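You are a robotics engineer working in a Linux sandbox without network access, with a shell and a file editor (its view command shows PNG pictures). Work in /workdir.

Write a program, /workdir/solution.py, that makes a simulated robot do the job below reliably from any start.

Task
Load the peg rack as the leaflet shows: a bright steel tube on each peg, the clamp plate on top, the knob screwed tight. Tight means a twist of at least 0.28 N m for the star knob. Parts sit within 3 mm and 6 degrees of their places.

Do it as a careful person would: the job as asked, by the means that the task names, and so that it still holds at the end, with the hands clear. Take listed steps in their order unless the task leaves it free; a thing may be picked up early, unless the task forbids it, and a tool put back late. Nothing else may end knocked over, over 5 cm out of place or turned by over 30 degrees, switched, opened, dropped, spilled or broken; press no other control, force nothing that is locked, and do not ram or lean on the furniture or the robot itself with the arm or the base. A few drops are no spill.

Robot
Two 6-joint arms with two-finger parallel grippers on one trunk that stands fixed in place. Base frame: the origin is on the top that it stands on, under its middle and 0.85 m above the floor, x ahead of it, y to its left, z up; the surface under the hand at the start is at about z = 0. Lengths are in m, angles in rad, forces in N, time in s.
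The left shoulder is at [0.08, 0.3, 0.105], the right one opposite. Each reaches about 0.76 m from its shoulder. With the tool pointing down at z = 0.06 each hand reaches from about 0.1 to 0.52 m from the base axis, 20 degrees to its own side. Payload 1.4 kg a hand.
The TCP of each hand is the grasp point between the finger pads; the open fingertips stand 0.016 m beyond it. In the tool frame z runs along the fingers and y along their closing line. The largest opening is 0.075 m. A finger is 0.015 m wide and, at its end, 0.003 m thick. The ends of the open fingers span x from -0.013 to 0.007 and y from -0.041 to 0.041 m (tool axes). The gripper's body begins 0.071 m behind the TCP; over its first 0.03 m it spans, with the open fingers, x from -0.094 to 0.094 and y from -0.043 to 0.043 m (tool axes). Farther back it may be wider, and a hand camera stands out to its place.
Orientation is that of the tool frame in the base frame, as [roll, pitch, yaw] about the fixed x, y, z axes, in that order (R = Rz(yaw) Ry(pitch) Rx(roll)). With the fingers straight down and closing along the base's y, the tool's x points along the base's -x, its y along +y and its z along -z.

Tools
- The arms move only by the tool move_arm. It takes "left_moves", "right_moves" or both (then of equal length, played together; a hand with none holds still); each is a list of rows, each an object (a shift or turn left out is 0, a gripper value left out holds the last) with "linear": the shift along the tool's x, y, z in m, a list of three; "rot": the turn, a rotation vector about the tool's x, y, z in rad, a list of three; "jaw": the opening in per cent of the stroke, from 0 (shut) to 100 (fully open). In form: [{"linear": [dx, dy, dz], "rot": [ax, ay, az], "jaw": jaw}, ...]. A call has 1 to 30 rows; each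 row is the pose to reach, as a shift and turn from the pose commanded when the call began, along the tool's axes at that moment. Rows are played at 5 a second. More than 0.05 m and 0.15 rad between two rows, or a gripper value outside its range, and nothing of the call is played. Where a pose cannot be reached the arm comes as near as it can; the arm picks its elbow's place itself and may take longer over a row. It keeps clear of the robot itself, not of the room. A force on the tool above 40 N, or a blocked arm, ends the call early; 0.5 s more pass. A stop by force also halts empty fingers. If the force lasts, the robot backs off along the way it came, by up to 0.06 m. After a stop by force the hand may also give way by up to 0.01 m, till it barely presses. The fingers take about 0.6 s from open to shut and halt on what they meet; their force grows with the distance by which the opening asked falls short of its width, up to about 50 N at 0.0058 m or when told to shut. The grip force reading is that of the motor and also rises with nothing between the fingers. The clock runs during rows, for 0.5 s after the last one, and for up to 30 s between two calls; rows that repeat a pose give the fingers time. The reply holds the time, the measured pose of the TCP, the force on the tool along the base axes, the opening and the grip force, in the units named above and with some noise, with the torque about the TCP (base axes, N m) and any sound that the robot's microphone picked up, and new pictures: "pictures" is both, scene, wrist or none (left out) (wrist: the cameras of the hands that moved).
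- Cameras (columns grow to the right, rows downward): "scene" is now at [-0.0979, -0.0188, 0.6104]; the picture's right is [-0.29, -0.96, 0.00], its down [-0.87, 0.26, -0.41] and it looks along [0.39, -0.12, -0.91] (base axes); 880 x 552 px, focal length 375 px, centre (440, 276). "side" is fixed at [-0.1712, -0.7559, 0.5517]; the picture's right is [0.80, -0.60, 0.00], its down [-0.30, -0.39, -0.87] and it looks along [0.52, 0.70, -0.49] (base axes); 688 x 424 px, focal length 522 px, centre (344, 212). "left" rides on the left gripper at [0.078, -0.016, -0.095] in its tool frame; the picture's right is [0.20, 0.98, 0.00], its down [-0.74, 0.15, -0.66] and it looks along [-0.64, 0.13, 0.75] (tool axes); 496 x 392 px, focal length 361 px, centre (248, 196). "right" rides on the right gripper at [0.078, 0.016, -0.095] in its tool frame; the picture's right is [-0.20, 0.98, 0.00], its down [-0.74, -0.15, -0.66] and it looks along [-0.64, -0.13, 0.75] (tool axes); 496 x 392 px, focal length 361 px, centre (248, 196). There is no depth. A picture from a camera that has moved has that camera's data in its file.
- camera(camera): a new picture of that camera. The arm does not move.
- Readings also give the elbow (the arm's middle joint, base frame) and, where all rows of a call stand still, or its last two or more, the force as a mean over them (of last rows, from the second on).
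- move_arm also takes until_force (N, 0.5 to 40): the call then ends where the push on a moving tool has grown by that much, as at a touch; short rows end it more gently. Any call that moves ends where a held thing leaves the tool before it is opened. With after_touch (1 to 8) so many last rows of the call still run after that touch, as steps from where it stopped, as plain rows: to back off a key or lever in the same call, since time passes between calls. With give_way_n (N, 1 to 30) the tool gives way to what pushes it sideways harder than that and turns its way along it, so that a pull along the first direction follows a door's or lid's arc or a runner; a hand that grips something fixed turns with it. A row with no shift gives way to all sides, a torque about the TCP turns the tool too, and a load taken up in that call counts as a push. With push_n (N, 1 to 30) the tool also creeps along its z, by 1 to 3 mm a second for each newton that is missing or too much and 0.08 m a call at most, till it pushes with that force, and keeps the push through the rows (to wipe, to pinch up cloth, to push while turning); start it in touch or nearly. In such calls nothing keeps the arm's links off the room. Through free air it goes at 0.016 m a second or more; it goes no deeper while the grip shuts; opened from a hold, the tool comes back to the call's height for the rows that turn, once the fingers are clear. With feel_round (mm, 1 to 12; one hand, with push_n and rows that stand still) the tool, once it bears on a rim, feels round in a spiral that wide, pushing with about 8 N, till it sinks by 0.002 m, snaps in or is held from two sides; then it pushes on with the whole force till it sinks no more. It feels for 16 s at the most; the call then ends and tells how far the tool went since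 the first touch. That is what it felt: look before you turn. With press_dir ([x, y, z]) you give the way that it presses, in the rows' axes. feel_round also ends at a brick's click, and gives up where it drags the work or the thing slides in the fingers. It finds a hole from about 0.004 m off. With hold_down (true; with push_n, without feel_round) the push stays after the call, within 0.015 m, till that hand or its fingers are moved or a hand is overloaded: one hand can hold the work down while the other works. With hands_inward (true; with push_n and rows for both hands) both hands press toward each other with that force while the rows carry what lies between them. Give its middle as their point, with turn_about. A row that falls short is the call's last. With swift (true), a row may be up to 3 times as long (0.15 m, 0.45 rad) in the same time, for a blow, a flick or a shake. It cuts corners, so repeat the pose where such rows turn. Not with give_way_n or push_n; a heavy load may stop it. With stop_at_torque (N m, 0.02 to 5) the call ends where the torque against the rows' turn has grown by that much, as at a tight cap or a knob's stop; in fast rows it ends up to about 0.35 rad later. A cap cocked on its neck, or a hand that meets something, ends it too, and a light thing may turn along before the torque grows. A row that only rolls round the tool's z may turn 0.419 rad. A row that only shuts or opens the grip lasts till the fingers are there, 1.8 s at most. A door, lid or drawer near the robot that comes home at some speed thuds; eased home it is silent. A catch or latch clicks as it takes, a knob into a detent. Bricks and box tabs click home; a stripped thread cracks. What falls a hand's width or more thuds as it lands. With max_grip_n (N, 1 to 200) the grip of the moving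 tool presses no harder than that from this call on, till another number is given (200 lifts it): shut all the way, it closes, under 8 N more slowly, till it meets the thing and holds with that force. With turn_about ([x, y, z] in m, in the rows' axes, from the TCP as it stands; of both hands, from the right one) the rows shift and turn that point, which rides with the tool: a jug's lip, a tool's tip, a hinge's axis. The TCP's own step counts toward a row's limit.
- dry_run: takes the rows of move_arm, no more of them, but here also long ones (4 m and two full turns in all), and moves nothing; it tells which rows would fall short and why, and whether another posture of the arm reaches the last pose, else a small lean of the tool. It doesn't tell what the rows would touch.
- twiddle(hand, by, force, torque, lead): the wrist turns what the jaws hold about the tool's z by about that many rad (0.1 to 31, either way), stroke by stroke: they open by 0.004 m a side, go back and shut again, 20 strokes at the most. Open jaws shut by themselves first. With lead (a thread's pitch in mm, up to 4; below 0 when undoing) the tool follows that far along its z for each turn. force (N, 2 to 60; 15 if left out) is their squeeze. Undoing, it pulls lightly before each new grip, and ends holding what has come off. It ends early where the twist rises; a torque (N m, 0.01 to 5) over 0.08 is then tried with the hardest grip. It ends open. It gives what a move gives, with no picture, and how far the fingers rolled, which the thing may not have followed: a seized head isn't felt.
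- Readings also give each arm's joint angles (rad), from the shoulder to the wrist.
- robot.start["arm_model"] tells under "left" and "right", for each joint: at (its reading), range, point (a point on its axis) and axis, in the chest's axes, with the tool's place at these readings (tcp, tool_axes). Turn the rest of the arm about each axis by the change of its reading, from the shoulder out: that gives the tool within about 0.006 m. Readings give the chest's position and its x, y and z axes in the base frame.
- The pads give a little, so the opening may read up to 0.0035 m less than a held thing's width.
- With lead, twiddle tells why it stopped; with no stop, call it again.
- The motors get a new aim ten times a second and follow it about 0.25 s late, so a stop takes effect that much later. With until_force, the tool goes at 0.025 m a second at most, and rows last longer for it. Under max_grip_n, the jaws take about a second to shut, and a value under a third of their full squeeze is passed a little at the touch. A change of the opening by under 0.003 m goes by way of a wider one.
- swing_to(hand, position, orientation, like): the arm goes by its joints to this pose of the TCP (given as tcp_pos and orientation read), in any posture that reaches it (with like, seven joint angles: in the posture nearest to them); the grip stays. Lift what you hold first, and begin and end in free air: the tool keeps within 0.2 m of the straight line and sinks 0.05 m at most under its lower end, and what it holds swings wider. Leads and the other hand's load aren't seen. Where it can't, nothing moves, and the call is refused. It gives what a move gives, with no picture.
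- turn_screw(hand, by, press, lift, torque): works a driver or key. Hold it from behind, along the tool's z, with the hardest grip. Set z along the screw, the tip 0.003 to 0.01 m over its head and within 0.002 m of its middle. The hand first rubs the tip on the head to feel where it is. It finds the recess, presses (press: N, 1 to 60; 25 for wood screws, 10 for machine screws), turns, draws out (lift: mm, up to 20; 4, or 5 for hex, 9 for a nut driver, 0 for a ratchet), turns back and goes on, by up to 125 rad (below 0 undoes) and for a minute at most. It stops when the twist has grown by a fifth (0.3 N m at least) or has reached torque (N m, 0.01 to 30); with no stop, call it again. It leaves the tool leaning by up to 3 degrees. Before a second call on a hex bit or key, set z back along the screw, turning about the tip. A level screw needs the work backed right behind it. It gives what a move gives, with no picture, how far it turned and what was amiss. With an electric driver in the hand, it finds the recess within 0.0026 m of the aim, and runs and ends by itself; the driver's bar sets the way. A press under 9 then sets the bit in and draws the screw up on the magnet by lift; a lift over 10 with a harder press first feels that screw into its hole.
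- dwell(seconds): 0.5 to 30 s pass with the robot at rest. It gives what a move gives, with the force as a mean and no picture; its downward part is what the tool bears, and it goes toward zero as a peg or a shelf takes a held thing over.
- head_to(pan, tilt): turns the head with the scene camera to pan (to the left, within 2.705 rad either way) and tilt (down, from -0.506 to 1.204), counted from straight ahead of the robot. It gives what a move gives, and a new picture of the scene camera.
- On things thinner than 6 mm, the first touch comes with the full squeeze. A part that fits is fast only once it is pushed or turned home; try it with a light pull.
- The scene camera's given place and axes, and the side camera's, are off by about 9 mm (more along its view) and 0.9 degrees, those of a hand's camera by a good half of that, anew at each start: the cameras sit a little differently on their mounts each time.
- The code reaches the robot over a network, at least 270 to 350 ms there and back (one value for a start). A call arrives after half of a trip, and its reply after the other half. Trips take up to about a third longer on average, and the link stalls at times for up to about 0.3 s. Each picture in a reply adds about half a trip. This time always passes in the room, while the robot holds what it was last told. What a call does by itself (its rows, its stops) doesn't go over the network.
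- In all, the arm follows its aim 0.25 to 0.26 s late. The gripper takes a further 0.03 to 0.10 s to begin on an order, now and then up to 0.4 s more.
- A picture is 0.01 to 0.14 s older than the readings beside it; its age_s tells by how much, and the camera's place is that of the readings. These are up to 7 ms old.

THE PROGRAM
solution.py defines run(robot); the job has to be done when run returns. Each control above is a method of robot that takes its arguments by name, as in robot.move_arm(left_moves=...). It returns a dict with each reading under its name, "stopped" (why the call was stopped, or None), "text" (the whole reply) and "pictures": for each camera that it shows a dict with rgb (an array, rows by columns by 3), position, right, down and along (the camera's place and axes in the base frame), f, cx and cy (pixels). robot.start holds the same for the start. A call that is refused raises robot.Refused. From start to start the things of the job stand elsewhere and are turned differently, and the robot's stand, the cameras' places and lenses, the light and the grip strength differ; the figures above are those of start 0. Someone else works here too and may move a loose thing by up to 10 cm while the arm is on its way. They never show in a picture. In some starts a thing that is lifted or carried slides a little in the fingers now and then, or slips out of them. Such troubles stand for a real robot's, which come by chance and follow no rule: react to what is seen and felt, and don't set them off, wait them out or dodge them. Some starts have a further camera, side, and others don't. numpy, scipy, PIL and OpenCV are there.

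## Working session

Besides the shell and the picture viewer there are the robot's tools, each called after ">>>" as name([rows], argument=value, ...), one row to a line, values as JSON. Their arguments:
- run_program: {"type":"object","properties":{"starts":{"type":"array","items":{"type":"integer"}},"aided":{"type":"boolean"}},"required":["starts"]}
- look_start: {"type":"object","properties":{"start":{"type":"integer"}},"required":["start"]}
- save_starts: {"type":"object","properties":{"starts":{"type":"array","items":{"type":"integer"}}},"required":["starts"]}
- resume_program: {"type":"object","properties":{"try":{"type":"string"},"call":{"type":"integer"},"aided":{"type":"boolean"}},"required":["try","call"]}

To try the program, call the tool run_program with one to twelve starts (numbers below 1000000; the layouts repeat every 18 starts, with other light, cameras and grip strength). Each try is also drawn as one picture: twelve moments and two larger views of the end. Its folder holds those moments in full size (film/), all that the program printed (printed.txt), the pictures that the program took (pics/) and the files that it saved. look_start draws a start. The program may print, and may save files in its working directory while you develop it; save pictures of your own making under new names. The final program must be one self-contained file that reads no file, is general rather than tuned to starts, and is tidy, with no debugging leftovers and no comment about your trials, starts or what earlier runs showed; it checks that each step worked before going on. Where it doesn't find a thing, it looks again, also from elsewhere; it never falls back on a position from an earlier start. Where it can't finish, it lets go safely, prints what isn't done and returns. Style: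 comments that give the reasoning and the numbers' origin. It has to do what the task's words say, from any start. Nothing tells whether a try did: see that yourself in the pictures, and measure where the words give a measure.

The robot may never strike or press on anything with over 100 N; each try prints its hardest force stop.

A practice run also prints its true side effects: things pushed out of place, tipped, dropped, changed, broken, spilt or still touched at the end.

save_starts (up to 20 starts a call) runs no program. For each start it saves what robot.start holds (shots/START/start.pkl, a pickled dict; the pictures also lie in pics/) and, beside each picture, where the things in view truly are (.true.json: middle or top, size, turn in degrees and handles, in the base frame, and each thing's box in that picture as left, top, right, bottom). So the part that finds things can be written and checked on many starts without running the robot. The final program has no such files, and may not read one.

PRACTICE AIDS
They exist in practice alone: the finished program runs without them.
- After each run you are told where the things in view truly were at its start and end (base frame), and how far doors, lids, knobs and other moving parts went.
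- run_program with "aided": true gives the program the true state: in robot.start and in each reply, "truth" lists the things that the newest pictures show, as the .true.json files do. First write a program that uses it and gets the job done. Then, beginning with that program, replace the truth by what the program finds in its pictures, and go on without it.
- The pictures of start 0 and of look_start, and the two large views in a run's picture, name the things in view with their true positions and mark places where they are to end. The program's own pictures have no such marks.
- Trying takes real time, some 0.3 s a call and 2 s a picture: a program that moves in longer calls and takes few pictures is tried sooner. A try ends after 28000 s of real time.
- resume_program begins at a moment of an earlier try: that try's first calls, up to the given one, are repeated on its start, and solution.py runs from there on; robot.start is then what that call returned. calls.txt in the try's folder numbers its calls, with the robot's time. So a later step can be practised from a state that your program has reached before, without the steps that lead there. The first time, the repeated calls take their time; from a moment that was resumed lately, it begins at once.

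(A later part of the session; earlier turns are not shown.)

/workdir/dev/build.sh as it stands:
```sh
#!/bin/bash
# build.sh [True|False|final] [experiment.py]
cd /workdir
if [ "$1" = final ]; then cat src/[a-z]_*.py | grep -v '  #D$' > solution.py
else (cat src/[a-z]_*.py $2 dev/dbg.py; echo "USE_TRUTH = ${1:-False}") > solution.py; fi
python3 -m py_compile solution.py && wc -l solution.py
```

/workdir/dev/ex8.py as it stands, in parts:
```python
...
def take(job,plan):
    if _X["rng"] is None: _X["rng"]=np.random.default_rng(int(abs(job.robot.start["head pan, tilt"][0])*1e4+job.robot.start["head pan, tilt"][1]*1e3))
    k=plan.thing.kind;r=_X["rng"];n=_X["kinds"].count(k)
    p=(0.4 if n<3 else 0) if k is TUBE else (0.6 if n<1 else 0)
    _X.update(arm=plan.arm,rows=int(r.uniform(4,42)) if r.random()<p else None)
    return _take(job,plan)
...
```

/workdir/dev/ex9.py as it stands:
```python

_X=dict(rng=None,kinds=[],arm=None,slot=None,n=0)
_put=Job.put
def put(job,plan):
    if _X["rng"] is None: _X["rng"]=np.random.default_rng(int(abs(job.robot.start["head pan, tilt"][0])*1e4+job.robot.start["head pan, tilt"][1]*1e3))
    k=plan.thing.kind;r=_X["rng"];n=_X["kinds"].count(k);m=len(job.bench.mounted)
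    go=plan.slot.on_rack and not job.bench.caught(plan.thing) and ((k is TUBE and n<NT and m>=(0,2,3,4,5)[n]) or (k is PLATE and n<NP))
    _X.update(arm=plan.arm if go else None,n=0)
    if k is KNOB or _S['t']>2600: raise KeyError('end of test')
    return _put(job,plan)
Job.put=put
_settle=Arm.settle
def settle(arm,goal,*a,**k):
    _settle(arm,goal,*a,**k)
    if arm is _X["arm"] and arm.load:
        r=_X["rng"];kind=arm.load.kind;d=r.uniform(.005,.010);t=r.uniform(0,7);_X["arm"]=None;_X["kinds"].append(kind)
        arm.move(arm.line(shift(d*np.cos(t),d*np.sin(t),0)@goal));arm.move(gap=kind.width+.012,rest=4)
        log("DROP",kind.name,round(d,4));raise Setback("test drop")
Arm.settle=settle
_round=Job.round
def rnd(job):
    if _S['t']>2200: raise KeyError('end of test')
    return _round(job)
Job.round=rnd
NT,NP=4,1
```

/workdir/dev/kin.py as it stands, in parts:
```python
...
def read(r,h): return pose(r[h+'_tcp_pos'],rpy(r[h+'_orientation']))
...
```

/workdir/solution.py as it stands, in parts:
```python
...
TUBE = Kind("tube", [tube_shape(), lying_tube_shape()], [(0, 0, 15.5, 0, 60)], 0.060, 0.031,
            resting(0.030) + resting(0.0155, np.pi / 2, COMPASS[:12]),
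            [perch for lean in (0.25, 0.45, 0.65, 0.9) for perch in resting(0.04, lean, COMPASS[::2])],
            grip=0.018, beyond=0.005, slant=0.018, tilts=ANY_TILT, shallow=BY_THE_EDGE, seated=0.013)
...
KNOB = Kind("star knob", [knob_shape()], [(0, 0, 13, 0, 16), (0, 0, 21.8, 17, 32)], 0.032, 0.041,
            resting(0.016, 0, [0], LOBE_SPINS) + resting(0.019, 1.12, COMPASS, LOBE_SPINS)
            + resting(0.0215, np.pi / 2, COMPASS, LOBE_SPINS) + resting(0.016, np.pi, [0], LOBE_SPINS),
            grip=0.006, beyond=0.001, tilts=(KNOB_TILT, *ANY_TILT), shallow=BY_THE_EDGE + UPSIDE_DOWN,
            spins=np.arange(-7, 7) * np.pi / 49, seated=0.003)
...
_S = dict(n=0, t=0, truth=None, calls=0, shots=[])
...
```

```bash
cd /workdir; python3 - <<'E'
a=open('dev/ex9.py').read().replace("if k is KNOB or _S['t']>2600: raise KeyError('end of test')","").replace("NT,NP=4,1","NT,NP=2,1").replace("(0,2,3,4,5)[n]","(3,5)[n]").replace(">2200",">2100")
b=open('dev/ex8.py').read().replace('_X','_Y').replace("p=(0.4 if n<3 else 0) if k is TUBE else (0.6 if n<1 else 0)","p=k is KNOB and n<1").replace("r.uniform(4,42)","r.uniform(6,22)")
open('dev/ex10.py','w').write(a+b)
E
dev/build.sh False; cat dev/ex10.py >> solution.py; python3 -c "import solution"
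```

```text
2158 solution.py
```

>>> run_program(starts=[5405,5408,5412,5415,5402,5409], aided=true)

```text
start 5405: the program ran to its end; ended at 693 s after 198 calls; force stops 0; side effects: none; picture: runs/033_start5405/film.png
truly, at the start (base frame, m): bright tube middle [0.172, 0.193, 0.03], turned 123.0 degrees; bright tube middle [0.147, -0.033, 0.03], turned -179.0 degrees; bright tube middle [0.396, 0.24, 0.03], turned 12.0 degrees; bright tube middle [0.417, 0.123, 0.03], turned -177.0 degrees; bright tube middle [0.153, 0.025, 0.03], turned -144.0 degrees; bright tube middle [0.253, 0.33, 0.03], turned -38.0 degrees; clamp plate middle [0.204, -0.196, 0.028], turned 1.0 degrees; star knob middle [0.33, -0.187, 0.028], turned -57.0 degrees; black cylinder middle [0.461, -0.136, 0.059], turned 58.0 degrees; black cylinder middle [0.41, -0.083, 0.059], turned 21.0 degrees; black cylinder middle [0.512, -0.081, 0.059], turned 95.0 degrees; emergency stop button middle [0.287, 0.536, 0.145], slid to 0.0 (shut 0.0, open 0.005); black cylinder middle [0.563, 0.078, 0.059], turned -90.0 degrees; black cylinder middle [0.46, -0.03, 0.059], turned -16.0 degrees; black cylinder middle [0.509, 0.024, 0.059], turned -53.0 degrees; peg rack middle [0.275, -0.03, 0.069], turned -90.0 degrees
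truly, at the end (base frame, m): bright tube middle [0.231, -0.055, 0.052], turned 82.0 degrees; bright tube middle [0.274, -0.08, 0.052], turned 154.0 degrees; bright tube middle [0.274, 0.02, 0.052], turned -29.0 degrees; bright tube middle [0.318, -0.005, 0.052], turned 143.0 degrees; bright tube middle [0.232, -0.006, 0.052], turned -153.0 degrees; bright tube middle [0.371, -0.085, 0.016], turned -180.0 degrees; clamp plate middle [0.204, -0.196, 0.028], turned 1.0 degrees; star knob middle [0.33, -0.187, 0.028], turned -57.0 degrees
truly, parts that move: emergency stop button slides from 0 (shut) to 5 (open) mm: 0 at the start, 0 to 0 on the way, 0 at the end; loose back film margin turns from -100 (shut) to 100 (open) degrees: -0 at the start, -0 to -0 on the way, -0 at the end; loose front film margin turns from -100 (shut) to 100 (open) degrees: 0.1 at the start, 0.1 to 0.1 on the way, 0.1 at the end
Setback: test drop
Setback: the tube is not as it was seen
Setback: test drop
Setback: the tube is not in its place
Setback: the tube cannot be gripped as it lies
Setback: no hand can bring the tube to the rack
Setback: no hand can bring the tube to the rack
Setback: no hand can bring the tube to the rack
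Not done: the knob is not tight. Not on the rack: 1 tube, 1 clamp plate, 1 star knob

start 5408: the program ran to its end; ended at 1286 s after 468 calls; force stops 0; side effects: none; picture: runs/033_start5408/film.png
truly, at the start (base frame, m): bright tube middle [0.378, 0.109, 0.03], turned 87.0 degrees; bright tube middle [0.143, 0.162, 0.03], turned 2.0 degrees; bright tube middle [0.198, 0.213, 0.042], turned -50.0 degrees; bright tube middle [0.399, 0.198, 0.03], turned 125.0 degrees; bright tube middle [0.275, 0.096, 0.042], turned -178.0 degrees; bright tube middle [0.167, -0.048, 0.03], turned 130.0 degrees; clamp plate middle [0.345, -0.204, 0.028], turned -1.0 degrees; star knob middle [0.296, -0.382, 0.016], turned -161.0 degrees; black cylinder middle [0.461, -0.136, 0.059], turned 58.0 degrees; black cylinder middle [0.41, -0.083, 0.059], turned 21.0 degrees; black cylinder middle [0.512, -0.081, 0.059], turned 95.0 degrees; wooden dowel middle [0.323, 0.54, 0.049], turned -55.0 degrees; emergency stop button middle [0.287, 0.536, 0.145], slid to 0.0 (shut 0.0, open 0.005); black cylinder middle [0.563, 0.078, 0.059], turned -90.0 degrees; black cylinder middle [0.46, -0.03, 0.059], turned -16.0 degrees; black cylinder middle [0.509, 0.024, 0.059], turned -53.0 degrees
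truly, at the end (base frame, m): bright tube middle [0.275, 0.02, 0.052], turned 68.0 degrees; bright tube middle [0.273, -0.08, 0.052], turned 51.0 degrees; bright tube middle [0.318, -0.056, 0.052], turned -24.0 degrees; bright tube middle [0.318, -0.007, 0.052], turned 5.0 degrees; bright tube middle [0.23, -0.054, 0.052], turned 162.0 degrees; bright tube middle [0.232, -0.004, 0.052], turned 139.0 degrees; clamp plate middle [0.274, -0.03, 0.091], turned 149.0 degrees; star knob middle [0.274, -0.03, 0.126], turned 49.0 degrees
truly, parts that move: emergency stop button slides from 0 (shut) to 5 (open) mm: 0 at the start, 0 to 0 on the way, 0 at the end; loose back film margin turns from -100 (shut) to 100 (open) degrees: -0 at the start, -0 to -0 on the way, -0 at the end
Setback: test drop
Setback: the tube is not in its place
Setback: test drop
Setback: test drop
Setback: the clamp plate is not in its place
Setback: the right arm was stopped: test drop
Setback: the star knob is not as it was seen
The rack is loaded and the knob is tight, at 0.54 N m.

start 5412: the program ran to its end; ended at 2069 s after 647 calls; force stops 0; side effects: none; picture: runs/033_start5412/film.png
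truly, at the start (base frame, m): bright tube middle [0.373, 0.038, 0.03], turned 58.0 degrees; bright tube middle [0.165, 0.02, 0.03], turned 149.0 degrees; bright tube middle [0.198, 0.227, 0.03], turned 161.0 degrees; bright tube middle [0.335, 0.224, 0.03], turned -168.0 degrees; bright tube middle [0.178, 0.136, 0.03], turned 38.0 degrees; bright tube middle [0.407, 0.097, 0.03], turned -102.0 degrees; clamp plate middle [0.216, -0.333, 0.031], turned 33.0 degrees; star knob middle [0.239, -0.501, 0.016], turned -69.0 degrees; black cylinder middle [0.461, -0.236, 0.059], turned 58.0 degrees; loose back film margin middle [0.423, 0.401, 0.169], turned to -0.0 degrees (shut -100.0, open 100.0); black cylinder middle [0.41, -0.183, 0.059], turned 21.0 degrees; black cylinder middle [0.512, -0.181, 0.059], turned 95.0 degrees; wooden dowel middle [0.323, 0.44, 0.049], turned -55.0 degrees; emergency stop button middle [0.287, 0.436, 0.145], slid to 0.0 (shut 0.0, open 0.005); black cylinder middle [0.46, -0.13, 0.059], turned -16.0 degrees; teach pendant middle [0.379, 0.522, 0.101], turned -90.0 degrees
truly, at the end (base frame, m): bright tube middle [0.231, -0.154, 0.052], turned 48.0 degrees; bright tube middle [0.275, -0.081, 0.052], turned 119.0 degrees; bright tube middle [0.318, -0.155, 0.052], turned 76.0 degrees; bright tube middle [0.274, -0.179, 0.052], turned 99.0 degrees; bright tube middle [0.319, -0.105, 0.052], turned -13.0 degrees; bright tube middle [0.232, -0.105, 0.052], turned -147.0 degrees; clamp plate middle [0.274, -0.13, 0.091], turned 149.0 degrees; star knob middle [0.275, -0.13, 0.126], turned -175.0 degrees
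truly, parts that move: loose back film margin turns from -100 (shut) to 100 (open) degrees: -0 at the start, -0 to -0 on the way, -0 at the end; emergency stop button slides from 0 (shut) to 5 (open) mm: 0 at the start, 0 to 0 on the way, 0 at the end; loose front film margin turns from -100 (shut) to 100 (open) degrees: 0.1 at the start, 0.1 to 0.1 on the way, 0.1 at the end
Setback: test drop
Setback: test drop
Setback: test drop
Setback: the clamp plate is not in its place
Setback: no hand can bring the clamp plate to the rack
Setback: no clamp plate was found
Setback: the right arm was stopped: test drop
Setback: the star knob cannot be gripped as it lies
The rack is loaded and the knob is tight, at 0.49 N m.

start 5415: the program ran to its end; ended at 1267 s after 466 calls; force stops 0; side effects: none; picture: runs/033_start5415/film.png
truly, at the start (base frame, m): bright tube middle [0.382, 0.049, 0.03], turned 81.0 degrees; bright tube middle [0.315, 0.259, 0.03], turned 110.0 degrees; bright tube middle [0.152, 0.12, 0.03], turned -57.0 degrees; bright tube middle [0.346, 0.121, 0.042], turned -131.0 degrees; bright tube middle [0.139, 0.003, 0.03], turned -25.0 degrees; bright tube middle [0.405, 0.134, 0.03], turned 158.0 degrees; clamp plate middle [0.275, -0.25, 0.031], turned -70.0 degrees; star knob middle [0.331, -0.382, 0.028], turned 158.0 degrees; black cylinder middle [0.461, -0.186, 0.059], turned 58.0 degrees; black cylinder middle [0.41, -0.133, 0.059], turned 21.0 degrees; black cylinder middle [0.512, -0.131, 0.059], turned 95.0 degrees; black cylinder middle [0.46, -0.08, 0.059], turned -16.0 degrees; peg rack middle [0.275, -0.08, 0.069], turned -90.0 degrees; teach pendant middle [0.379, 0.572, 0.101], turned -90.0 degrees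; green kit board middle [0.275, -0.08, 0.006], turned -90.0 degrees; red fixture board middle [0.478, 0.544, 0.072], turned -88.0 degrees
truly, at the end (base frame, m): bright tube middle [0.317, -0.056, 0.052], turned 56.0 degrees; bright tube middle [0.317, -0.105, 0.052], turned 80.0 degrees; bright tube middle [0.273, -0.13, 0.052], turned -156.0 degrees; bright tube middle [0.23, -0.104, 0.052], turned -169.0 degrees; bright tube middle [0.231, -0.055, 0.052], turned -47.0 degrees; bright tube middle [0.274, -0.029, 0.052], turned 133.0 degrees; clamp plate middle [0.274, -0.079, 0.091], turned -31.0 degrees; star knob middle [0.274, -0.08, 0.126], turned 78.0 degrees
truly, parts that move: loose back film margin turns from -100 (shut) to 100 (open) degrees: -0 at the start, -0 to -0 on the way, -0 at the end; emergency stop button slides from 0 (shut) to 5 (open) mm: 0 at the start, 0 to 0 on the way, 0 at the end; loose front film margin turns from -100 (shut) to 100 (open) degrees: 0.1 at the start, 0.1 to 0.1 on the way, 0.1 at the end
Setback: the tube slipped out
Setback: test drop
Setback: test drop
Setback: test drop
Setback: the clamp plate is not in its place
Setback: the right arm was stopped: test drop
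The rack is loaded and the knob is tight, at 0.55 N m.

start 5402: the program ran to its end; ended at 1511 s after 546 calls; force stops 0; side effects: none; picture: runs/033_start5402/film.png
truly, at the start (base frame, m): bright tube middle [0.357, 0.02, 0.016], turned 92.0 degrees; bright tube middle [0.325, 0.161, 0.03], turned 47.0 degrees; bright tube middle [0.263, 0.021, 0.042], turned 66.0 degrees; bright tube middle [0.25, 0.237, 0.03], turned 39.0 degrees; bright tube middle [0.175, -0.017, 0.042], turned 134.0 degrees; bright tube middle [0.128, 0.053, 0.03], turned -16.0 degrees; clamp plate middle [0.262, -0.292, 0.031], turned 6.0 degrees; star knob middle [0.232, -0.413, 0.028], turned 12.0 degrees; loose back film margin middle [0.373, 0.401, 0.169], turned to -0.0 degrees (shut -100.0, open 100.0); black cylinder middle [0.411, -0.236, 0.059], turned 58.0 degrees; black cylinder middle [0.36, -0.183, 0.059], turned 21.0 degrees; black cylinder middle [0.462, -0.181, 0.059], turned 95.0 degrees; wooden dowel middle [0.273, 0.44, 0.049], turned -55.0 degrees; black cylinder middle [0.41, -0.13, 0.059], turned -16.0 degrees; peg rack middle [0.225, -0.13, 0.069], turned -90.0 degrees; emergency stop button middle [0.237, 0.436, 0.145], slid to 0.0 (shut 0.0, open 0.005)
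truly, at the end (base frame, m): bright tube middle [0.266, -0.157, 0.052], turned 69.0 degrees; bright tube middle [0.179, -0.155, 0.052], turned -30.0 degrees; bright tube middle [0.221, -0.181, 0.052], turned 33.0 degrees; bright tube middle [0.266, -0.107, 0.052], turned 27.0 degrees; bright tube middle [0.224, -0.081, 0.052], turned 113.0 degrees; bright tube middle [0.18, -0.105, 0.052], turned -24.0 degrees; clamp plate middle [0.223, -0.131, 0.091], turned 88.0 degrees; star knob middle [0.223, -0.131, 0.126], turned 64.0 degrees
truly, parts that move: loose back film margin turns from -100 (shut) to 100 (open) degrees: -0 at the start, -0 to -0 on the way, -0 at the end; emergency stop button slides from 0 (shut) to 5 (open) mm: 0 at the start, 0 to 0 on the way, 0 at the end; loose front film margin turns from -100 (shut) to 100 (open) degrees: 0.1 at the start, 0.1 to 0.1 on the way, 0.1 at the end
Setback: test drop
Setback: the tube is not in its place
Setback: test drop
Setback: the tube is not in its place
Setback: test drop
Setback: the clamp plate is not in its place
Setback: the right arm was stopped: test drop
The rack is loaded and the knob is tight, at 0.58 N m.

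start 5409: the program ran to its end; ended at 1489 s after 515 calls; force stops 0; side effects: none; picture: runs/033_start5409/film.png
truly, at the start (base frame, m): bright tube middle [0.405, -0.211, 0.03], turned -23.0 degrees; bright tube middle [0.333, -0.074, 0.016], turned -177.0 degrees; bright tube middle [0.224, -0.077, 0.03], turned -28.0 degrees; bright tube middle [0.389, -0.391, 0.03], turned 19.0 degrees; bright tube middle [0.142, -0.184, 0.03], turned 40.0 degrees; bright tube middle [0.175, -0.275, 0.03], turned 149.0 degrees; clamp plate middle [0.165, -0.595, 0.026], turned 95.0 degrees; star knob middle [0.287, -0.77, 0.021], turned 8.0 degrees; teach pendant middle [0.379, 0.222, 0.101], turned -90.0 degrees; black cylinder middle [0.509, -0.376, 0.059], turned -53.0 degrees; loose front film margin middle [0.283, 0.211, 0.072], turned to 0.1 degrees (shut -100.0, open 100.0); black cylinder middle [0.46, -0.43, 0.059], turned -16.0 degrees; black cylinder middle [0.563, -0.322, 0.059], turned -90.0 degrees; red fixture board middle [0.478, 0.194, 0.072], turned -88.0 degrees; emergency stop button middle [0.287, 0.136, 0.145], slid to 0.0 (shut 0.0, open 0.005); loose back film margin middle [0.423, 0.101, 0.169], turned to -0.0 degrees (shut -100.0, open 100.0)
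truly, at the end (base frame, m): bright tube middle [0.318, -0.404, 0.052], turned -63.0 degrees; bright tube middle [0.274, -0.379, 0.052], turned 90.0 degrees; bright tube middle [0.273, -0.479, 0.052], turned -119.0 degrees; bright tube middle [0.317, -0.454, 0.052], turned 9.0 degrees; bright tube middle [0.23, -0.403, 0.052], turned 13.0 degrees; bright tube middle [0.23, -0.454, 0.052], turned 23.0 degrees; clamp plate middle [0.274, -0.429, 0.091], turned 29.0 degrees; star knob middle [0.274, -0.429, 0.126], turned 15.0 degrees
truly, parts that move: loose front film margin turns from -100 (shut) to 100 (open) degrees: 0.1 at the start, 0.1 to 0.1 on the way, 0.1 at the end; emergency stop button slides from 0 (shut) to 5 (open) mm: 0 at the start, 0 to 0 on the way, 0 at the end; loose back film margin turns from -100 (shut) to 100 (open) degrees: -0 at the start, -0 to -0 on the way, -0 at the end
Setback: test drop
Setback: the tube is not in its place
Setback: test drop
Setback: the tube is not in its place
Setback: the tube is not as it was seen
Setback: test drop
Setback: the clamp plate is not in its place
Setback: the right arm was stopped: test drop
The rack is loaded and the knob is tight, at 0.65 N m.
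```

```bash
cd /workdir && ls && ls src good dev && cat dev/build.sh && wc -l src/*.py && diff -r src good/src_032 && echo same
```

```text
__pycache__
dev
good
pics
runs
shots
solution.py
src
src_bak_c3
src_bak_c4
src_bak_c5
start0
v
dev:
C
K
L
S
bad0.pkl
bad1.pkl
base0.py
build.sh
cal1.py
cal2.py
cal3.py
cal4.py
cal5.py
crops.py
dbg.py
drops.py
ed.py
err1.py
err2.py
err3.py
err4.pkl
err4.py
err5.py
ex1.py
ex10.py
ex2.py
ex3.py
ex4.py
ex5.py
ex6.py
ex7.py
ex8.py
ex9.py
h.py
kin.py
mock.py
mont.py
rel.py
selfc.py
slips.py
summ.py
t1.py
t10.py
t11.py
t12.py
t13.py
t14.py
t15.py
t16.py
t17.py
t18.py
t19.py
t2.py
t20.py
t21.py
t22.py
t23.py
t24.py
t25.py
t26.py
t27.py
t28.py
t29.py
t3.py
t30.py
t31.py
t32.py
t33.py
t34.py
t35.py
t36.py
t37.py
t38.py
t39.py
t4.py
t40.py
t41.py
t42.py
t43.py
t44.py
t45.py
t46.py
t47.py
t48.py
t49.py
t5.py
t50.py
t51.py
t52.py
t53.py
t54.py
t55.py
t56.py
t57.py
t6.py
t60.py
t61.py
t62.py
t63.py
t64.py
t65.py
t7.py
t8.py
t9.py
tr.py
util.py
vis0.py

good:
solution_030.py
src_030
src_032

src:
a_geom.py
b_shapes.py
c_view.py
d_bench.py
e_arm.py
f_plan.py
g_job.py
#!/bin/bash
# build.sh [True|False|final] [experiment.py]
cd /workdir
if [ "$1" = final ]; then cat src/[a-z]_*.py | grep -v '  #D$' > solution.py
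else (cat src/[a-z]_*.py $2 dev/dbg.py; echo "USE_TRUTH = ${1:-False}") > solution.py; fi
python3 -m py_compile solution.py && wc -l solution.py
    83 src/a_geom.py
   252 src/b_shapes.py
   210 src/c_view.py
   342 src/d_bench.py
   332 src/e_arm.py
   294 src/f_plan.py
   595 src/g_job.py
  2108 total
same
```

```bash
cd /workdir && dev/build.sh final && sed -n 1,545p solution.py
```

```text
2082 solution.py
"""Load the peg rack: a bright tube on each peg, the clamp plate on top, the star knob tight.

The head camera finds the things. The hand cameras then measure each part just before it is
gripped, and measure part and rack in one picture just before they are joined. Every view of the
rack also calibrates the arm, whose readings are some millimetres and degrees off. Each round
begins with a new look at the bench, so a part that was moved, missed or dropped is simply taken
again from where it then lies.

Lengths are in metres and angles in radians. A pose is a 4 x 4 matrix in the base frame.
"""
from copy import copy
from itertools import product

import cv2
import numpy as np
from numpy.linalg import inv, norm
from scipy.ndimage import distance_transform_edt, gaussian_filter1d, map_coordinates
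from scipy.spatial.transform import Rotation

MM = 0.001
X, Y, Z = range(3)


class Setback(Exception):
    """A step did not work; the round is given up and the bench is looked at anew.

    weight: for how many it counts, where the step has already tried several things itself.
    """

    def __init__(self, reason, weight=1):
        super().__init__(reason)
        self.weight = weight


# ---------------------------------------------------------------------------------- geometry

def shift(x=0.0, y=0.0, z=0.0):
    """A translation, or a stack of them."""
    T = np.tile(np.eye(4), np.broadcast(x, y, z).shape + (1, 1))
    T[..., X, 3], T[..., Y, 3], T[..., Z, 3] = x, y, z
    return T


def turn(axis, angle):
    """A rotation about a coordinate axis, or a stack of them."""
    T = np.tile(np.eye(4), np.shape(angle) + (1, 1))
    i, j = (axis + 1) % 3, (axis + 2) % 3
    T[..., i, i] = T[..., j, j] = np.cos(angle)
    T[..., j, i], T[..., i, j] = np.sin(angle), -np.sin(angle)
    return T


def pose(position, rotation):
    T = shift(*position)
    T[:3, :3] = rotation
    return T


def nudge(x):
    """The pose given by a shift and a rotation vector."""
    return pose(x[:3], Rotation.from_rotvec(x[3:6]).as_matrix())


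def change(A, B):
    """Shift and rotation vector that lead from pose A to pose B, in the axes of A."""
    D = inv(A) @ B
    return np.r_[D[:3, 3], Rotation.from_matrix(D[:3, :3]).as_rotvec()]


def apply(T, points):
    return points @ np.swapaxes(T[..., :3, :3], -1, -2) + T[..., None, :3, 3]


def around(count):
    """Unit vectors evenly spread round a circle."""
    angles = np.arange(count) * 2 * np.pi / count
    return np.c_[np.cos(angles), np.sin(angles)]


DOWN = turn(Y, np.pi)
PLUMB = np.array([0, 0, -1.0])


# ------------------------------------------------------------------------ shapes of the things

# What sets the inner side of an edge off from the outer one, as weights of red, green and blue.
ANY, BRIGHT, DARK, BLUE, RED, GREEN, ON_GREEN = range(7)
CUES = np.array([(0, 0, 0), (.5, .5, .5), (-.5, -.5, -.5), (-1, 0, 1), (1, -.5, -.5),
                 (-1, 2, -1), (1, -2, 1)], np.float32)
NEAR, FAR = 1, -1   # an edge that counts only where it faces the camera, or faces away from it


class Shape:
    """The edges that a thing shows in a picture. It is built in mm, with its axis along z."""

    def __init__(self, middle=0.0, outline_only=False):
        self.middle, self.outline_only = middle, outline_only
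        self.solids = np.zeros((0, 5))   # cylinders that hide edges: x, y, radius, from z, to z
        self.walls = np.zeros((0, 6))    # points on cylinder flanks: x, y, z, radius, side, cue
        self.marks = np.zeros((0, 11))   # fixed edge points: place, tangent, outward, facing, cue

    def solid(self, radius, low, high, at=(0, 0)):
        row = np.array([*at, radius, low - self.middle, high - self.middle]) * MM
        self.solids = np.vstack([self.solids, row])

    def wall(self, radius, low, high, cue, count, at=(0, 0)):
        for z in np.linspace(low, high, 2 * count + 1)[1::2] - self.middle:
            rows = [[*np.array([*at, z, radius]) * MM, side, cue] for side in (-1, 1)]
            self.walls = np.vstack([self.walls, rows])

    def mark(self, place, z, outward, cue, facing=0):
        row = [*np.array([*place, z - self.middle]) * MM, -outward[1], outward[0], 0,
               *outward, 0, facing, cue]
        self.marks = np.vstack([self.marks, row])

    def ring(self, radius, z, cue, count, at=(0, 0), facing=0):
        for outward in around(count):
            self.mark(at + radius * outward, z, outward, cue, facing)

    def edges(self, eye):
        """Edge points, tangents, outward directions and cues as seen from the point eye."""
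        marks, walls = self.marks, self.walls
        away = eye[:2] - walls[:, :2]
        ratio = walls[:, 3] / (norm(away, axis=1) + 1e-9)
        angle = np.arctan2(away[:, 1], away[:, 0]) + walls[:, 4] * np.arccos(np.minimum(ratio, 1))
        flank = np.c_[np.cos(angle), np.sin(angle), 0 * angle]
        points = np.r_[marks[:, :3], walls[:, :3] + walls[:, 3:4] * flank]
        tangents = np.r_[marks[:, 3:6], np.tile([0, 0, 1.0], (len(walls), 1))]
        outward = np.r_[marks[:, 6:9], flank]
        facing = np.sum((eye - marks[:, :3]) * marks[:, 6:9], 1)
        shown = np.r_[marks[:, 9] * facing >= 0, ratio < 0.77]
        return points, tangents, outward, np.r_[marks[:, 10], walls[:, 5]].astype(int), shown

    def hides(self, eye, points, slack=0.3 * MM):
        """Whether the line of sight from eye to each point runs through one of the solids."""
        solids, ray = self.solids, (points - eye)[:, None]
        start = eye[:2] - solids[:, :2]
        a = ray[..., X] ** 2 + ray[..., Y] ** 2 + 1e-12
        b = ray[..., X] * start[:, X] + ray[..., Y] * start[:, Y]
        square = b * b - a * ((start ** 2).sum(1) - (solids[:, 2] - slack) ** 2)
        root, rise = np.sqrt(np.maximum(square, 0)), ray[..., Z] + 1e-12
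        low, high = (solids[:, 3] + slack - eye[Z]) / rise, (solids[:, 4] - slack - eye[Z]) / rise
        enter = np.maximum(np.maximum((-b - root) / a, np.minimum(low, high)), 0)
        leave = np.minimum(np.minimum((-b + root) / a, np.maximum(low, high)), 1)
        return ((square > 0) & (enter < leave)).any(1)


# The sizes below are those of the kit, measured by fitting these shapes to close pictures.
BOARD_HALF, BOARD_TOP = np.array([0.31, 0.08]), 0.012
PEGS = 50 * around(6)                                   # mm; the plate's pads lie on the same circle
DISC_TOP, PEG_TOP, STUD_TOP = 0.010, 0.034, 0.114       # above the rack's foot
DISC = 0.072                                            # its radius


def board_shape():
    shape = Shape()
    for k, outward in enumerate(around(4)):
        along = np.array([-outward[1], outward[0]])
        for t in np.linspace(-0.9, 0.9, 50 if k % 2 else 16):
            place = (outward + t * along) * BOARD_HALF / MM
            shape.mark(place, 0, outward, GREEN, FAR)
            shape.mark(place, -5, outward, GREEN, NEAR)   # the side face fades to black
    return shape


def rack_shape():
    shape = Shape()
    shape.solid(71.5, 0, 9.5)
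    shape.ring(72, 8.6, ON_GREEN, 90, facing=FAR)
    shape.ring(71.8, 1.3, ON_GREEN, 90, facing=NEAR)
    for peg in PEGS:
        shape.solid(11.25, 10, 31.2, peg)
        shape.solid(8.2, 30, 34, peg)
        shape.ring(11.25, 11, BLUE, 20, peg, NEAR)
        shape.wall(11.25, 12, 31, BLUE, 4, peg)
        shape.ring(11.25, 31.2, BLUE, 20, peg, FAR)
        shape.ring(8.2, 34, ANY, 16, peg, NEAR)
    shape.solid(7, 9, 70)
    shape.wall(7, 12, 70, ANY, 12)
    shape.ring(7, 70, ANY, 12, facing=NEAR)
    shape.solid(5, 70, 112)
    shape.wall(5, 78, 111, ANY, 12)
    shape.ring(4, 114, ANY, 14, facing=NEAR)
    shape.ring(5, 113, ANY, 14, facing=FAR)
    return shape


def tube_shape():
    # The flanks of a standing tube mirror the ground and hardly show; its bore does, mostly as dark.
    shape = Shape(middle=30)
    shape.solid(15.9, 0.3, 59.7)
    shape.wall(15.9, 0, 60, ANY, 16)
    shape.ring(15.9, 0.3, ANY, 32)
    shape.ring(15.9, 59.7, ANY, 32)
    shape.ring(11.9, 59.6, DARK, 36)
    shape.ring(11.9, 59.6, ANY, 16)
    return shape


def lying_tube_shape():
    # From afar it is brighter than its shadow; from close by its edges are thin lines. -x is up.
    shape = Shape(middle=30)
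    shape.solid(15.9, 0.3, 59.7)
    shape.wall(15.9, 0, 60, ANY, 12)
    shape.wall(15.9, 0, 60, BRIGHT, 12)
    for z in (0.3, 59.7):
        for outward in around(32)[7:26]:
            shape.mark(15.9 * outward, z, outward, ANY)
        for outward in around(16)[5:12]:
            shape.mark(15.9 * outward, z, outward, BRIGHT)
            shape.marks[-1, 6:9] = 0, 0, np.sign(z - 30)
        shape.ring(11.9, z, ANY, 16)
    return shape


def plate_shape():
    shape = Shape(middle=19)
    shape.solid(16, 10, 38)
    shape.wall(16, 17, 38, ANY, 4)
    shape.ring(16, 38, ANY, 36)
    shape.ring(5.4, 38, DARK, 20)
    for pad, along in zip(PEGS, around(6)):
        shape.solid(15.5, 10, 16, pad)
        shape.ring(15.5, 16, ANY, 28, pad)
        for reach in (21, 31):
            shape.solid(7, 10, 15.7, reach * along)
        for reach in np.linspace(18, 33, 5):
            for side in (-1, 1):
                outward = side * np.array([-along[1], along[0]])
                shape.mark(reach * along + 7.1 * outward, 15.7, outward, BRIGHT)
    return shape


def knob_shape():
    # Red on red shows no edge, so only the outline counts, and the dark mouth of the thread.
    shape = Shape(middle=16, outline_only=True)
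    shape.solid(12.8, 0, 17)
    shape.wall(12.8, 1, 15, RED, 6)
    shape.ring(12.8, 0, RED, 30)
    shape.ring(4.8, 0, DARK, 12)
    shape.solid(17.3, 17.1, 29)
    shape.solid(14.8, 29, 31.6)
    for k, along in enumerate(around(7)):
        shape.solid(5.6, 17.1, 29, 16.2 * along)
        shape.wall(5.6, 17.6, 28.5, RED, 5, 16.2 * along)
        for angle in k * 2 * np.pi / 7 + np.linspace(-0.6, 0.6, 5):
            outward = np.array([np.cos(angle), np.sin(angle)])
            for z, size in (17.1, 1), (29, 1), (31.6, 0.85):   # its top is chamfered
                shape.mark(size * (16.2 * along + 5.6 * outward), z, outward, RED)
    return shape


def resting(height, lean=0.0, headings=(0,), spins=(0,)):
    """Poses in which a part can rest: its middle so high over the ground, its axis so leaning."""
    return [shift(z=height) @ turn(Z, heading) @ turn(Y, lean) @ turn(Z, spin)
            for heading in headings for spin in spins]


class Kind:
    """One kind of thing: how it looks, the room that it takes, how it rests and is gripped.

    shapes: its edges when it stands and, if they differ, when it lies. bulk: cylinders round it,
    in mm from its foot. rests: its poses on the ground; perches: about those in which it may catch
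    when it falls on the rack. grip: the point of its axis, over its middle, that goes between the
    fingers, beyond the TCP by beyond; it is lower by slant in a grip from the side. tilts: the
    angles, in degrees, that the fingers may make with its axis. shallow: further tilts, each with
    the mm by which the fingers then stay back. spins: those about its axis that are tried when it
    is measured. seated: how near its place it has to come when lowered.
    """

    def __init__(self, name, shapes, bulk, height=0.0, width=0.0, rests=(), perches=(),
                 grip=0.0, beyond=0.0, slant=0.0, tilts=(), shallow=(), spins=(0,), seated=0.005):
        self.name, self.shapes, self.height, self.width = name, shapes, height, width
        self.rests, self.perches = rests, perches
        self.grip, self.beyond, self.slant, self.spins, self.seated = grip, beyond, slant, spins, seated
        self.tilts = np.radians([*tilts] + [way * tilt for tilt, _ in shallow for way in (-1, 1)])
        self.backs = np.array([0] * len(tilts) + [back for _, back in shallow for _ in (-1, 1)]) * MM
        self.bulk = np.array(bulk) * MM - [0, 0, 0, height / 2, height / 2]


COMPASS = np.arange(24) * np.pi / 12
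# A part is stood up by a grip at about 50 degrees, and shifted as it lies by one at about 90.
ANY_TILT = (0,) + tuple(way * tilt for tilt in (9, 18, 30, 40, 50, 59, 70, 90, 110, 130) for way in (-1, 1))
# Over the stud the wrist is near its stop, and has most room to turn with the fingers tilted so.
KNOB_TILT = -5
# Only the fingertips can take a part that lies against the board's edge, or a knob upside down.
BY_THE_EDGE, UPSIDE_DOWN = [(70, 6), (90, 6), (110, 6)], [(140, 11)]
BOARD = board_shape()
RACK = Kind("peg rack", [rack_shape()],
            [(0, 0, 72, 0, 10), (0, 0, 6, 0, 114)] + [(*peg, 11.3, 0, 34) for peg in PEGS])
TUBE = Kind("tube", [tube_shape(), lying_tube_shape()], [(0, 0, 15.5, 0, 60)], 0.060, 0.031,
            resting(0.030) + resting(0.0155, np.pi / 2, COMPASS[:12]),
            [perch for lean in (0.25, 0.45, 0.65, 0.9) for perch in resting(0.04, lean, COMPASS[::2])],
            grip=0.018, beyond=0.005, slant=0.018, tilts=ANY_TILT, shallow=BY_THE_EDGE, seated=0.013)
PAD_SPINS = np.arange(8) * np.pi / 24
PLATE = Kind("clamp plate", [plate_shape()], [(0, 0, 16, 0, 38), (0, 0, 65.5, 0, 16)], 0.038, 0.032,
             resting(0.019, spins=PAD_SPINS),
             [perch for lean in (0.1, 0.4, 0.7) for perch in resting(0.078 + 0.04 * lean, lean, COMPASS[::2], PAD_SPINS)],
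             grip=0.011, beyond=0.005, tilts=range(-48, 49, 12))
# The knob stands on its stem, leans on stem and head, lies on its lobes, or is upside down.
LOBE_SPINS = np.arange(4) * np.pi / 14
KNOB = Kind("star knob", [knob_shape()], [(0, 0, 13, 0, 16), (0, 0, 21.8, 17, 32)], 0.032, 0.041,
            resting(0.016, 0, [0], LOBE_SPINS) + resting(0.019, 1.12, COMPASS, LOBE_SPINS)
            + resting(0.0215, np.pi / 2, COMPASS, LOBE_SPINS) + resting(0.016, np.pi, [0], LOBE_SPINS),
            grip=0.006, beyond=0.001, tilts=(KNOB_TILT, *ANY_TILT), shallow=BY_THE_EDGE + UPSIDE_DOWN,
            spins=np.arange(-7, 7) * np.pi / 49, seated=0.003)


class Thing:
    """A thing at the pose T. It is sure once a hand has seen it from close by, or put it there."""

    def __init__(self, kind, T, sure=False):
        self.kind, self.T, self.sure = kind, T, sure

    @property
    def place(self):
        return self.T[:3, 3]

    @property
    def standing(self):
        return self.T[Z, Z] > 0.9

    @property
    def lying(self):
        return self.T[Z, Z] < 0.5

    @property
    def shape(self):
        return self.kind.shapes[-1 if self.lying else 0]

    def moved(self, x):
        """Its pose after a shift x[:3], a lean x[3:5] about its middle and a spin x[5] about its axis."""
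        return shift(*self.place) @ nudge(np.r_[x[:5], 0]) @ shift(*-self.place) @ self.T @ turn(Z, x[5])


# ---------------------------------------------------------------------------------- pictures

TABLE_LEVEL = 160.0   # pictures are scaled so that the bare table is a neutral grey of this level
MARGIN = 160          # pixels of blank round the edge fields, over twice the widest search


class Edges:
    """The points of some shapes' edges that a picture should show."""

    def __init__(self, rows):
        self.points, self.pixels, self.normals, self.cues, self.body = map(np.concatenate, zip(*rows))


class View:
    """A picture, with the pose of its camera."""

    def __init__(self, picture):
        image = picture["rgb"].astype(np.float32)
        sample = image[::4, ::4].reshape(-1, 3)
        low, high = sample.min(1), sample.max(1)
        greenish = sample[:, 1] > 1.03 * np.maximum(sample[:, 0], sample[:, 2])
        table = sample[(high < 245) & (low > 70) & (low > 0.62 * high) & ~greenish]
        self.image = image * np.float32(TABLE_LEVEL / np.median(table, 0) if len(table) > 50 else 1)
        self.focal = picture["f"]
        self.centre = np.array([picture["cx"], picture["cy"]]) - 0.5   # array indices are pixel middles
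        U, _, V = np.linalg.svd(np.array([picture["right"], picture["down"], picture["along"]]).T)
        self.pose = pose(picture["position"], U @ V)
        self.free = np.ones(image.shape[:2], bool)
        self.fields, self.greys = {}, {}

    def pixels(self, points):
        """Where points, given in the camera's frame, lie in the picture."""
        return points[..., :2] / np.maximum(points[..., 2:], 1e-3) * self.focal + self.centre

    def project(self, points):
        return self.pixels(apply(inv(self.pose), points))

    def rays(self, pixels):
        return (pixels - self.centre) / self.focal @ self.pose[:3, :2].T + self.pose[:3, Z]

    def nearest(self, pixel, place):
        """The point on a pixel's ray that is nearest to a place whose height is well known."""
        weights, ray, eye = np.array([1, 1, 25]), self.rays(pixel), self.pose[:3, 3]
        return eye + ray * (weights * ray @ (place - eye)) / (weights * ray @ ray)

    def ground(self, pixels, z):
        """Where the rays through pixels meet the level z."""
        rays = self.rays(pixels)
        return self.pose[:3, 3] + rays * (z - self.pose[Z, 3]) / np.minimum(rays[..., 2:], -1e-3)

    def lookup(self, array, pixels):
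        rows, columns = self.free.shape
        return array[np.clip(pixels[..., 1] + 0.5, 0, rows - 1).astype(int),
                     np.clip(pixels[..., 0] + 0.5, 0, columns - 1).astype(int)]

    def blur(self):
        """The blur that suits the picture's scale: a tube is then about 20 blurred pixels wide."""
        distance = norm(self.ground(self.centre, 0) - self.pose[:3, 3])
        return int(np.clip(round(self.focal * TUBE.width / distance / 20), 1, 3))

    def sample(self, pixels, blur):
        """The darkest colour channel at a grid of pixels, smoothed."""
        if blur not in self.greys:
            self.greys[blur] = cv2.blur(self.image.min(2), (2 * blur - 1,) * 2)
        return cv2.remap(self.greys[blur], pixels.astype(np.float32), None, cv2.INTER_LINEAR)

    def shows(self, pixels):
        inside = (pixels > 2) & (pixels < np.array(self.free.shape[::-1]) - 3)
        return inside[..., 0] & inside[..., 1] & self.lookup(self.free, pixels)

    def cover(self, hulls, grow):
        """A mask of the convex hulls of sets of pixels, grown by so many pixels."""
        mask = np.zeros(self.free.shape, np.uint8)
        for hull in hulls:
            cv2.fillConvexPoly(mask, cv2.convexHull(np.clip(hull, -5000, 5000).round().astype(np.int32)), 1)
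        return cv2.dilate(mask, np.ones((2 * grow + 1,) * 2, np.uint8)) > 0

    def silhouette(self, thing, grow):
        circle = around(12)
        hulls = [np.concatenate([np.c_[(x, y) + radius * circle, [z] * 12] for z in (low, high)])
                 for x, y, radius, low, high in thing.kind.bulk]
        return self.cover([self.project(apply(thing.T, hull)) for hull in hulls], grow)

    def conceal(self, middles, radii):
        """Hides what lies behind some balls."""
        seen = apply(inv(self.pose), middles)
        ahead = seen[:, Z] > radii
        rims = np.array(np.meshgrid(*[[-1, 0, 1]] * 3)).reshape(3, -1).T
        rims = rims / np.maximum(norm(rims, axis=1, keepdims=True), 1)
        self.hide(self.cover(self.pixels(seen[ahead, None] + radii[ahead, None, None] * rims), 1))

    def edges(self, shapes, poses, clip=True, cue=None):
        """The edges in sight of shapes at these poses in the camera's frame."""
        rows, back = [], [inv(T) for T in poses]
        for k, (shape, T) in enumerate(zip(shapes, poses)):
            eye = back[k][:3, 3]
            points, tangents, outward, cues, shown = shape.edges(eye)
            across = np.cross(points - eye, tangents)
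            across *= np.sign(np.sum(across * outward, 1, keepdims=True))
            across /= norm(across, axis=1, keepdims=True) + 1e-12
            if shape.outline_only:
                shown &= (cues == DARK) | ~shape.hides(eye, 2 * (points + 0.4 * MM * across) - eye)
            seen = apply(T, points)
            pixels = self.pixels(seen)
            if clip:
                shown &= self.shows(pixels)
            if cue is not None:
                shown &= cues == cue
            for other, B in zip(shapes, back):
                shown[shown] = ~other.hides(B[:3, 3], apply(B, seen[shown]))
            normals = (across @ T[:3, :3].T)[:, :2]
            normals /= norm(normals, axis=1, keepdims=True) + 1e-12
            rows.append([a[shown] for a in (points, pixels, normals, cues, np.full(len(cues), k))])
        return Edges(rows)

    def hide(self, mask):
        self.free = self.free & ~mask
        for field in self.fields.values():
            field[MARGIN:-MARGIN, MARGIN:-MARGIN][mask] = 0

    def field(self, cue, blur):
        """Each pixel's edge direction as a complex number, short where the edge is faint."""
        if (cue, blur) not in self.fields:
            smooth = cv2.GaussianBlur(self.image, (0, 0), 0.8 * blur)
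            slope = np.gradient(smooth, axis=1) + 1j * np.gradient(smooth, axis=0)
            faint = 3.0 / blur   # grey levels a pixel, well over the cameras' grain
            if cue == ANY:       # squaring drops the sign
                value = (slope ** 2).mean(2) / ((abs(slope) ** 2).mean(2) + faint ** 2)
            else:
                slope = slope @ CUES[cue]
                value = -slope / np.hypot(abs(slope), 2 * faint)
            self.fields[cue, blur] = np.pad(value * self.free, MARGIN).astype(np.complex64)
        return self.fields[cue, blur]

    def slide(self, edges, reach, blur):
        """The shift within reach pixels at which the picture bears the edges out best, and how
        well it does: 1 at best, about 0 by chance."""
        steps = np.arange(-int(reach / blur), int(reach / blur) + 1) * blur
        shifts = np.stack(np.meshgrid(steps, steps), -1).reshape(-1, 2)
        size = np.array(self.free.shape[::-1])
        stride = np.array([1, size[0] + 2 * MARGIN])
        index = (np.clip(edges.pixels, -MARGIN / 2, size + MARGIN / 2) + MARGIN + 0.5).astype(int) @ stride
        scores = np.zeros(len(shifts))
        for cue in np.unique(edges.cues):
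            mine = edges.cues == cue
            wanted = (edges.normals[mine] @ [1, -1j]) ** (2 if cue == ANY else 1)
            seen = self.field(cue, blur).take((shifts @ stride)[:, None] + index[mine])
            scores += (seen @ wanted.astype(np.complex64)).real
        return shifts[scores.argmax()], scores.max() / max(len(index), 1)

    def score(self, thing, blur, cue=None):
        """How well the picture bears out a thing's edges, or those with one cue. Up to a third
        of them may be out of sight."""
        seen, whole = (self.edges([thing.shape], [inv(self.pose) @ thing.T], clip, cue) for clip in (True, False))
        return self.slide(seen, 0, blur)[1] * min(1.5 * len(seen.cues) / max(len(whole.cues), 1), 1)

    def match(self, edges, reach):
        """How far along its normal each edge point's best edge lies, and a weight for that."""
        half = int(2.5 * reach + 3)
        steps, normals = np.arange(-half, half + 0.1, 0.5), edges.normals
        profile = 0
        for side in (-1, 0, 1):
            start = edges.pixels + side * normals[:, ::-1] * [1, -1]
            grid = (start[:, None] + normals[:, None] * steps[:, None]).astype(np.float32)
            profile = profile + cv2.remap(self.image, grid, None, cv2.INTER_LINEAR,
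                                          borderMode=cv2.BORDER_REPLICATE) / 3
        slope = -2 * gaussian_filter1d(profile, 1.2, axis=1, order=1, mode="nearest")
        strength = np.where((edges.cues == ANY)[:, None], norm(slope, axis=2),
                            np.einsum("nsc,nc->ns", slope, CUES[edges.cues]))
        a, b, c = strength[:, :-2], strength[:, 1:-1], strength[:, 2:]
        weight = ((b > a) & (b >= c) & (b > 2.5)) * b / (abs(b) + 12)
        best = np.argmax(weight * np.exp(-0.5 * (steps[1:-1] / reach) ** 2), 1)
        a, b, c, weight = (array[np.arange(len(best)), best] for array in (a, b, c, weight))
        peak = np.clip((a - c) / np.minimum(a - 2 * b + c, -1e-6), -1, 1)
        return steps[best + 1] + 0.25 * peak, weight

    def fit(self, shapes, poses, prior, start=None, reaches=(4, 3, 2, 1.5, 1, 1)):
        """Robust least squares for the x with which shapes at poses(x) lie on the picture's edges.

        prior is the covariance of x about zero. Returns x, its covariance, and for each shape
        how many edge points were borne out to a pixel and how many are in sight.
        """
        stiff = inv(prior)
        x = np.zeros(len(prior)) if start is None else np.array(start, float)
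        for reach in reaches:
            edges = self.edges(shapes, poses(x))
            if len(edges.cues) < 8:
                return x, prior, np.zeros(len(shapes)), np.zeros(len(shapes))

            def along(x):
                T = np.array(poses(x))[edges.body]
                return np.sum(self.pixels(apply(T, edges.points[:, None])[:, 0]) * edges.normals, 1)

            offset, weight = self.match(edges, reach)
            J = (np.array([along(x + step) for step in 1e-5 * np.eye(len(x))]) - along(x)).T / 1e-5
            step = np.zeros(len(x))
            for scale in reach * np.array([1, 0.7, 0.5, 0.5]):
                JW = J.T * weight / (1 + ((offset - J @ step) / scale) ** 2) ** 2
                step = np.linalg.solve(JW @ J + stiff, JW @ offset - stiff @ x)
            x = x + step
        good = (weight > 0.2) & (abs(offset - J @ step) < 1)
        borne, seen = (np.bincount(edges.body, weights, len(shapes)) for weights in (good, None))
        return x, inv(JW @ J + stiff), borne, seen


def spread(*sigmas):
    """The covariance of independent errors of these sizes."""
    return np.diag(np.hstack(sigmas) ** 2.0)
```

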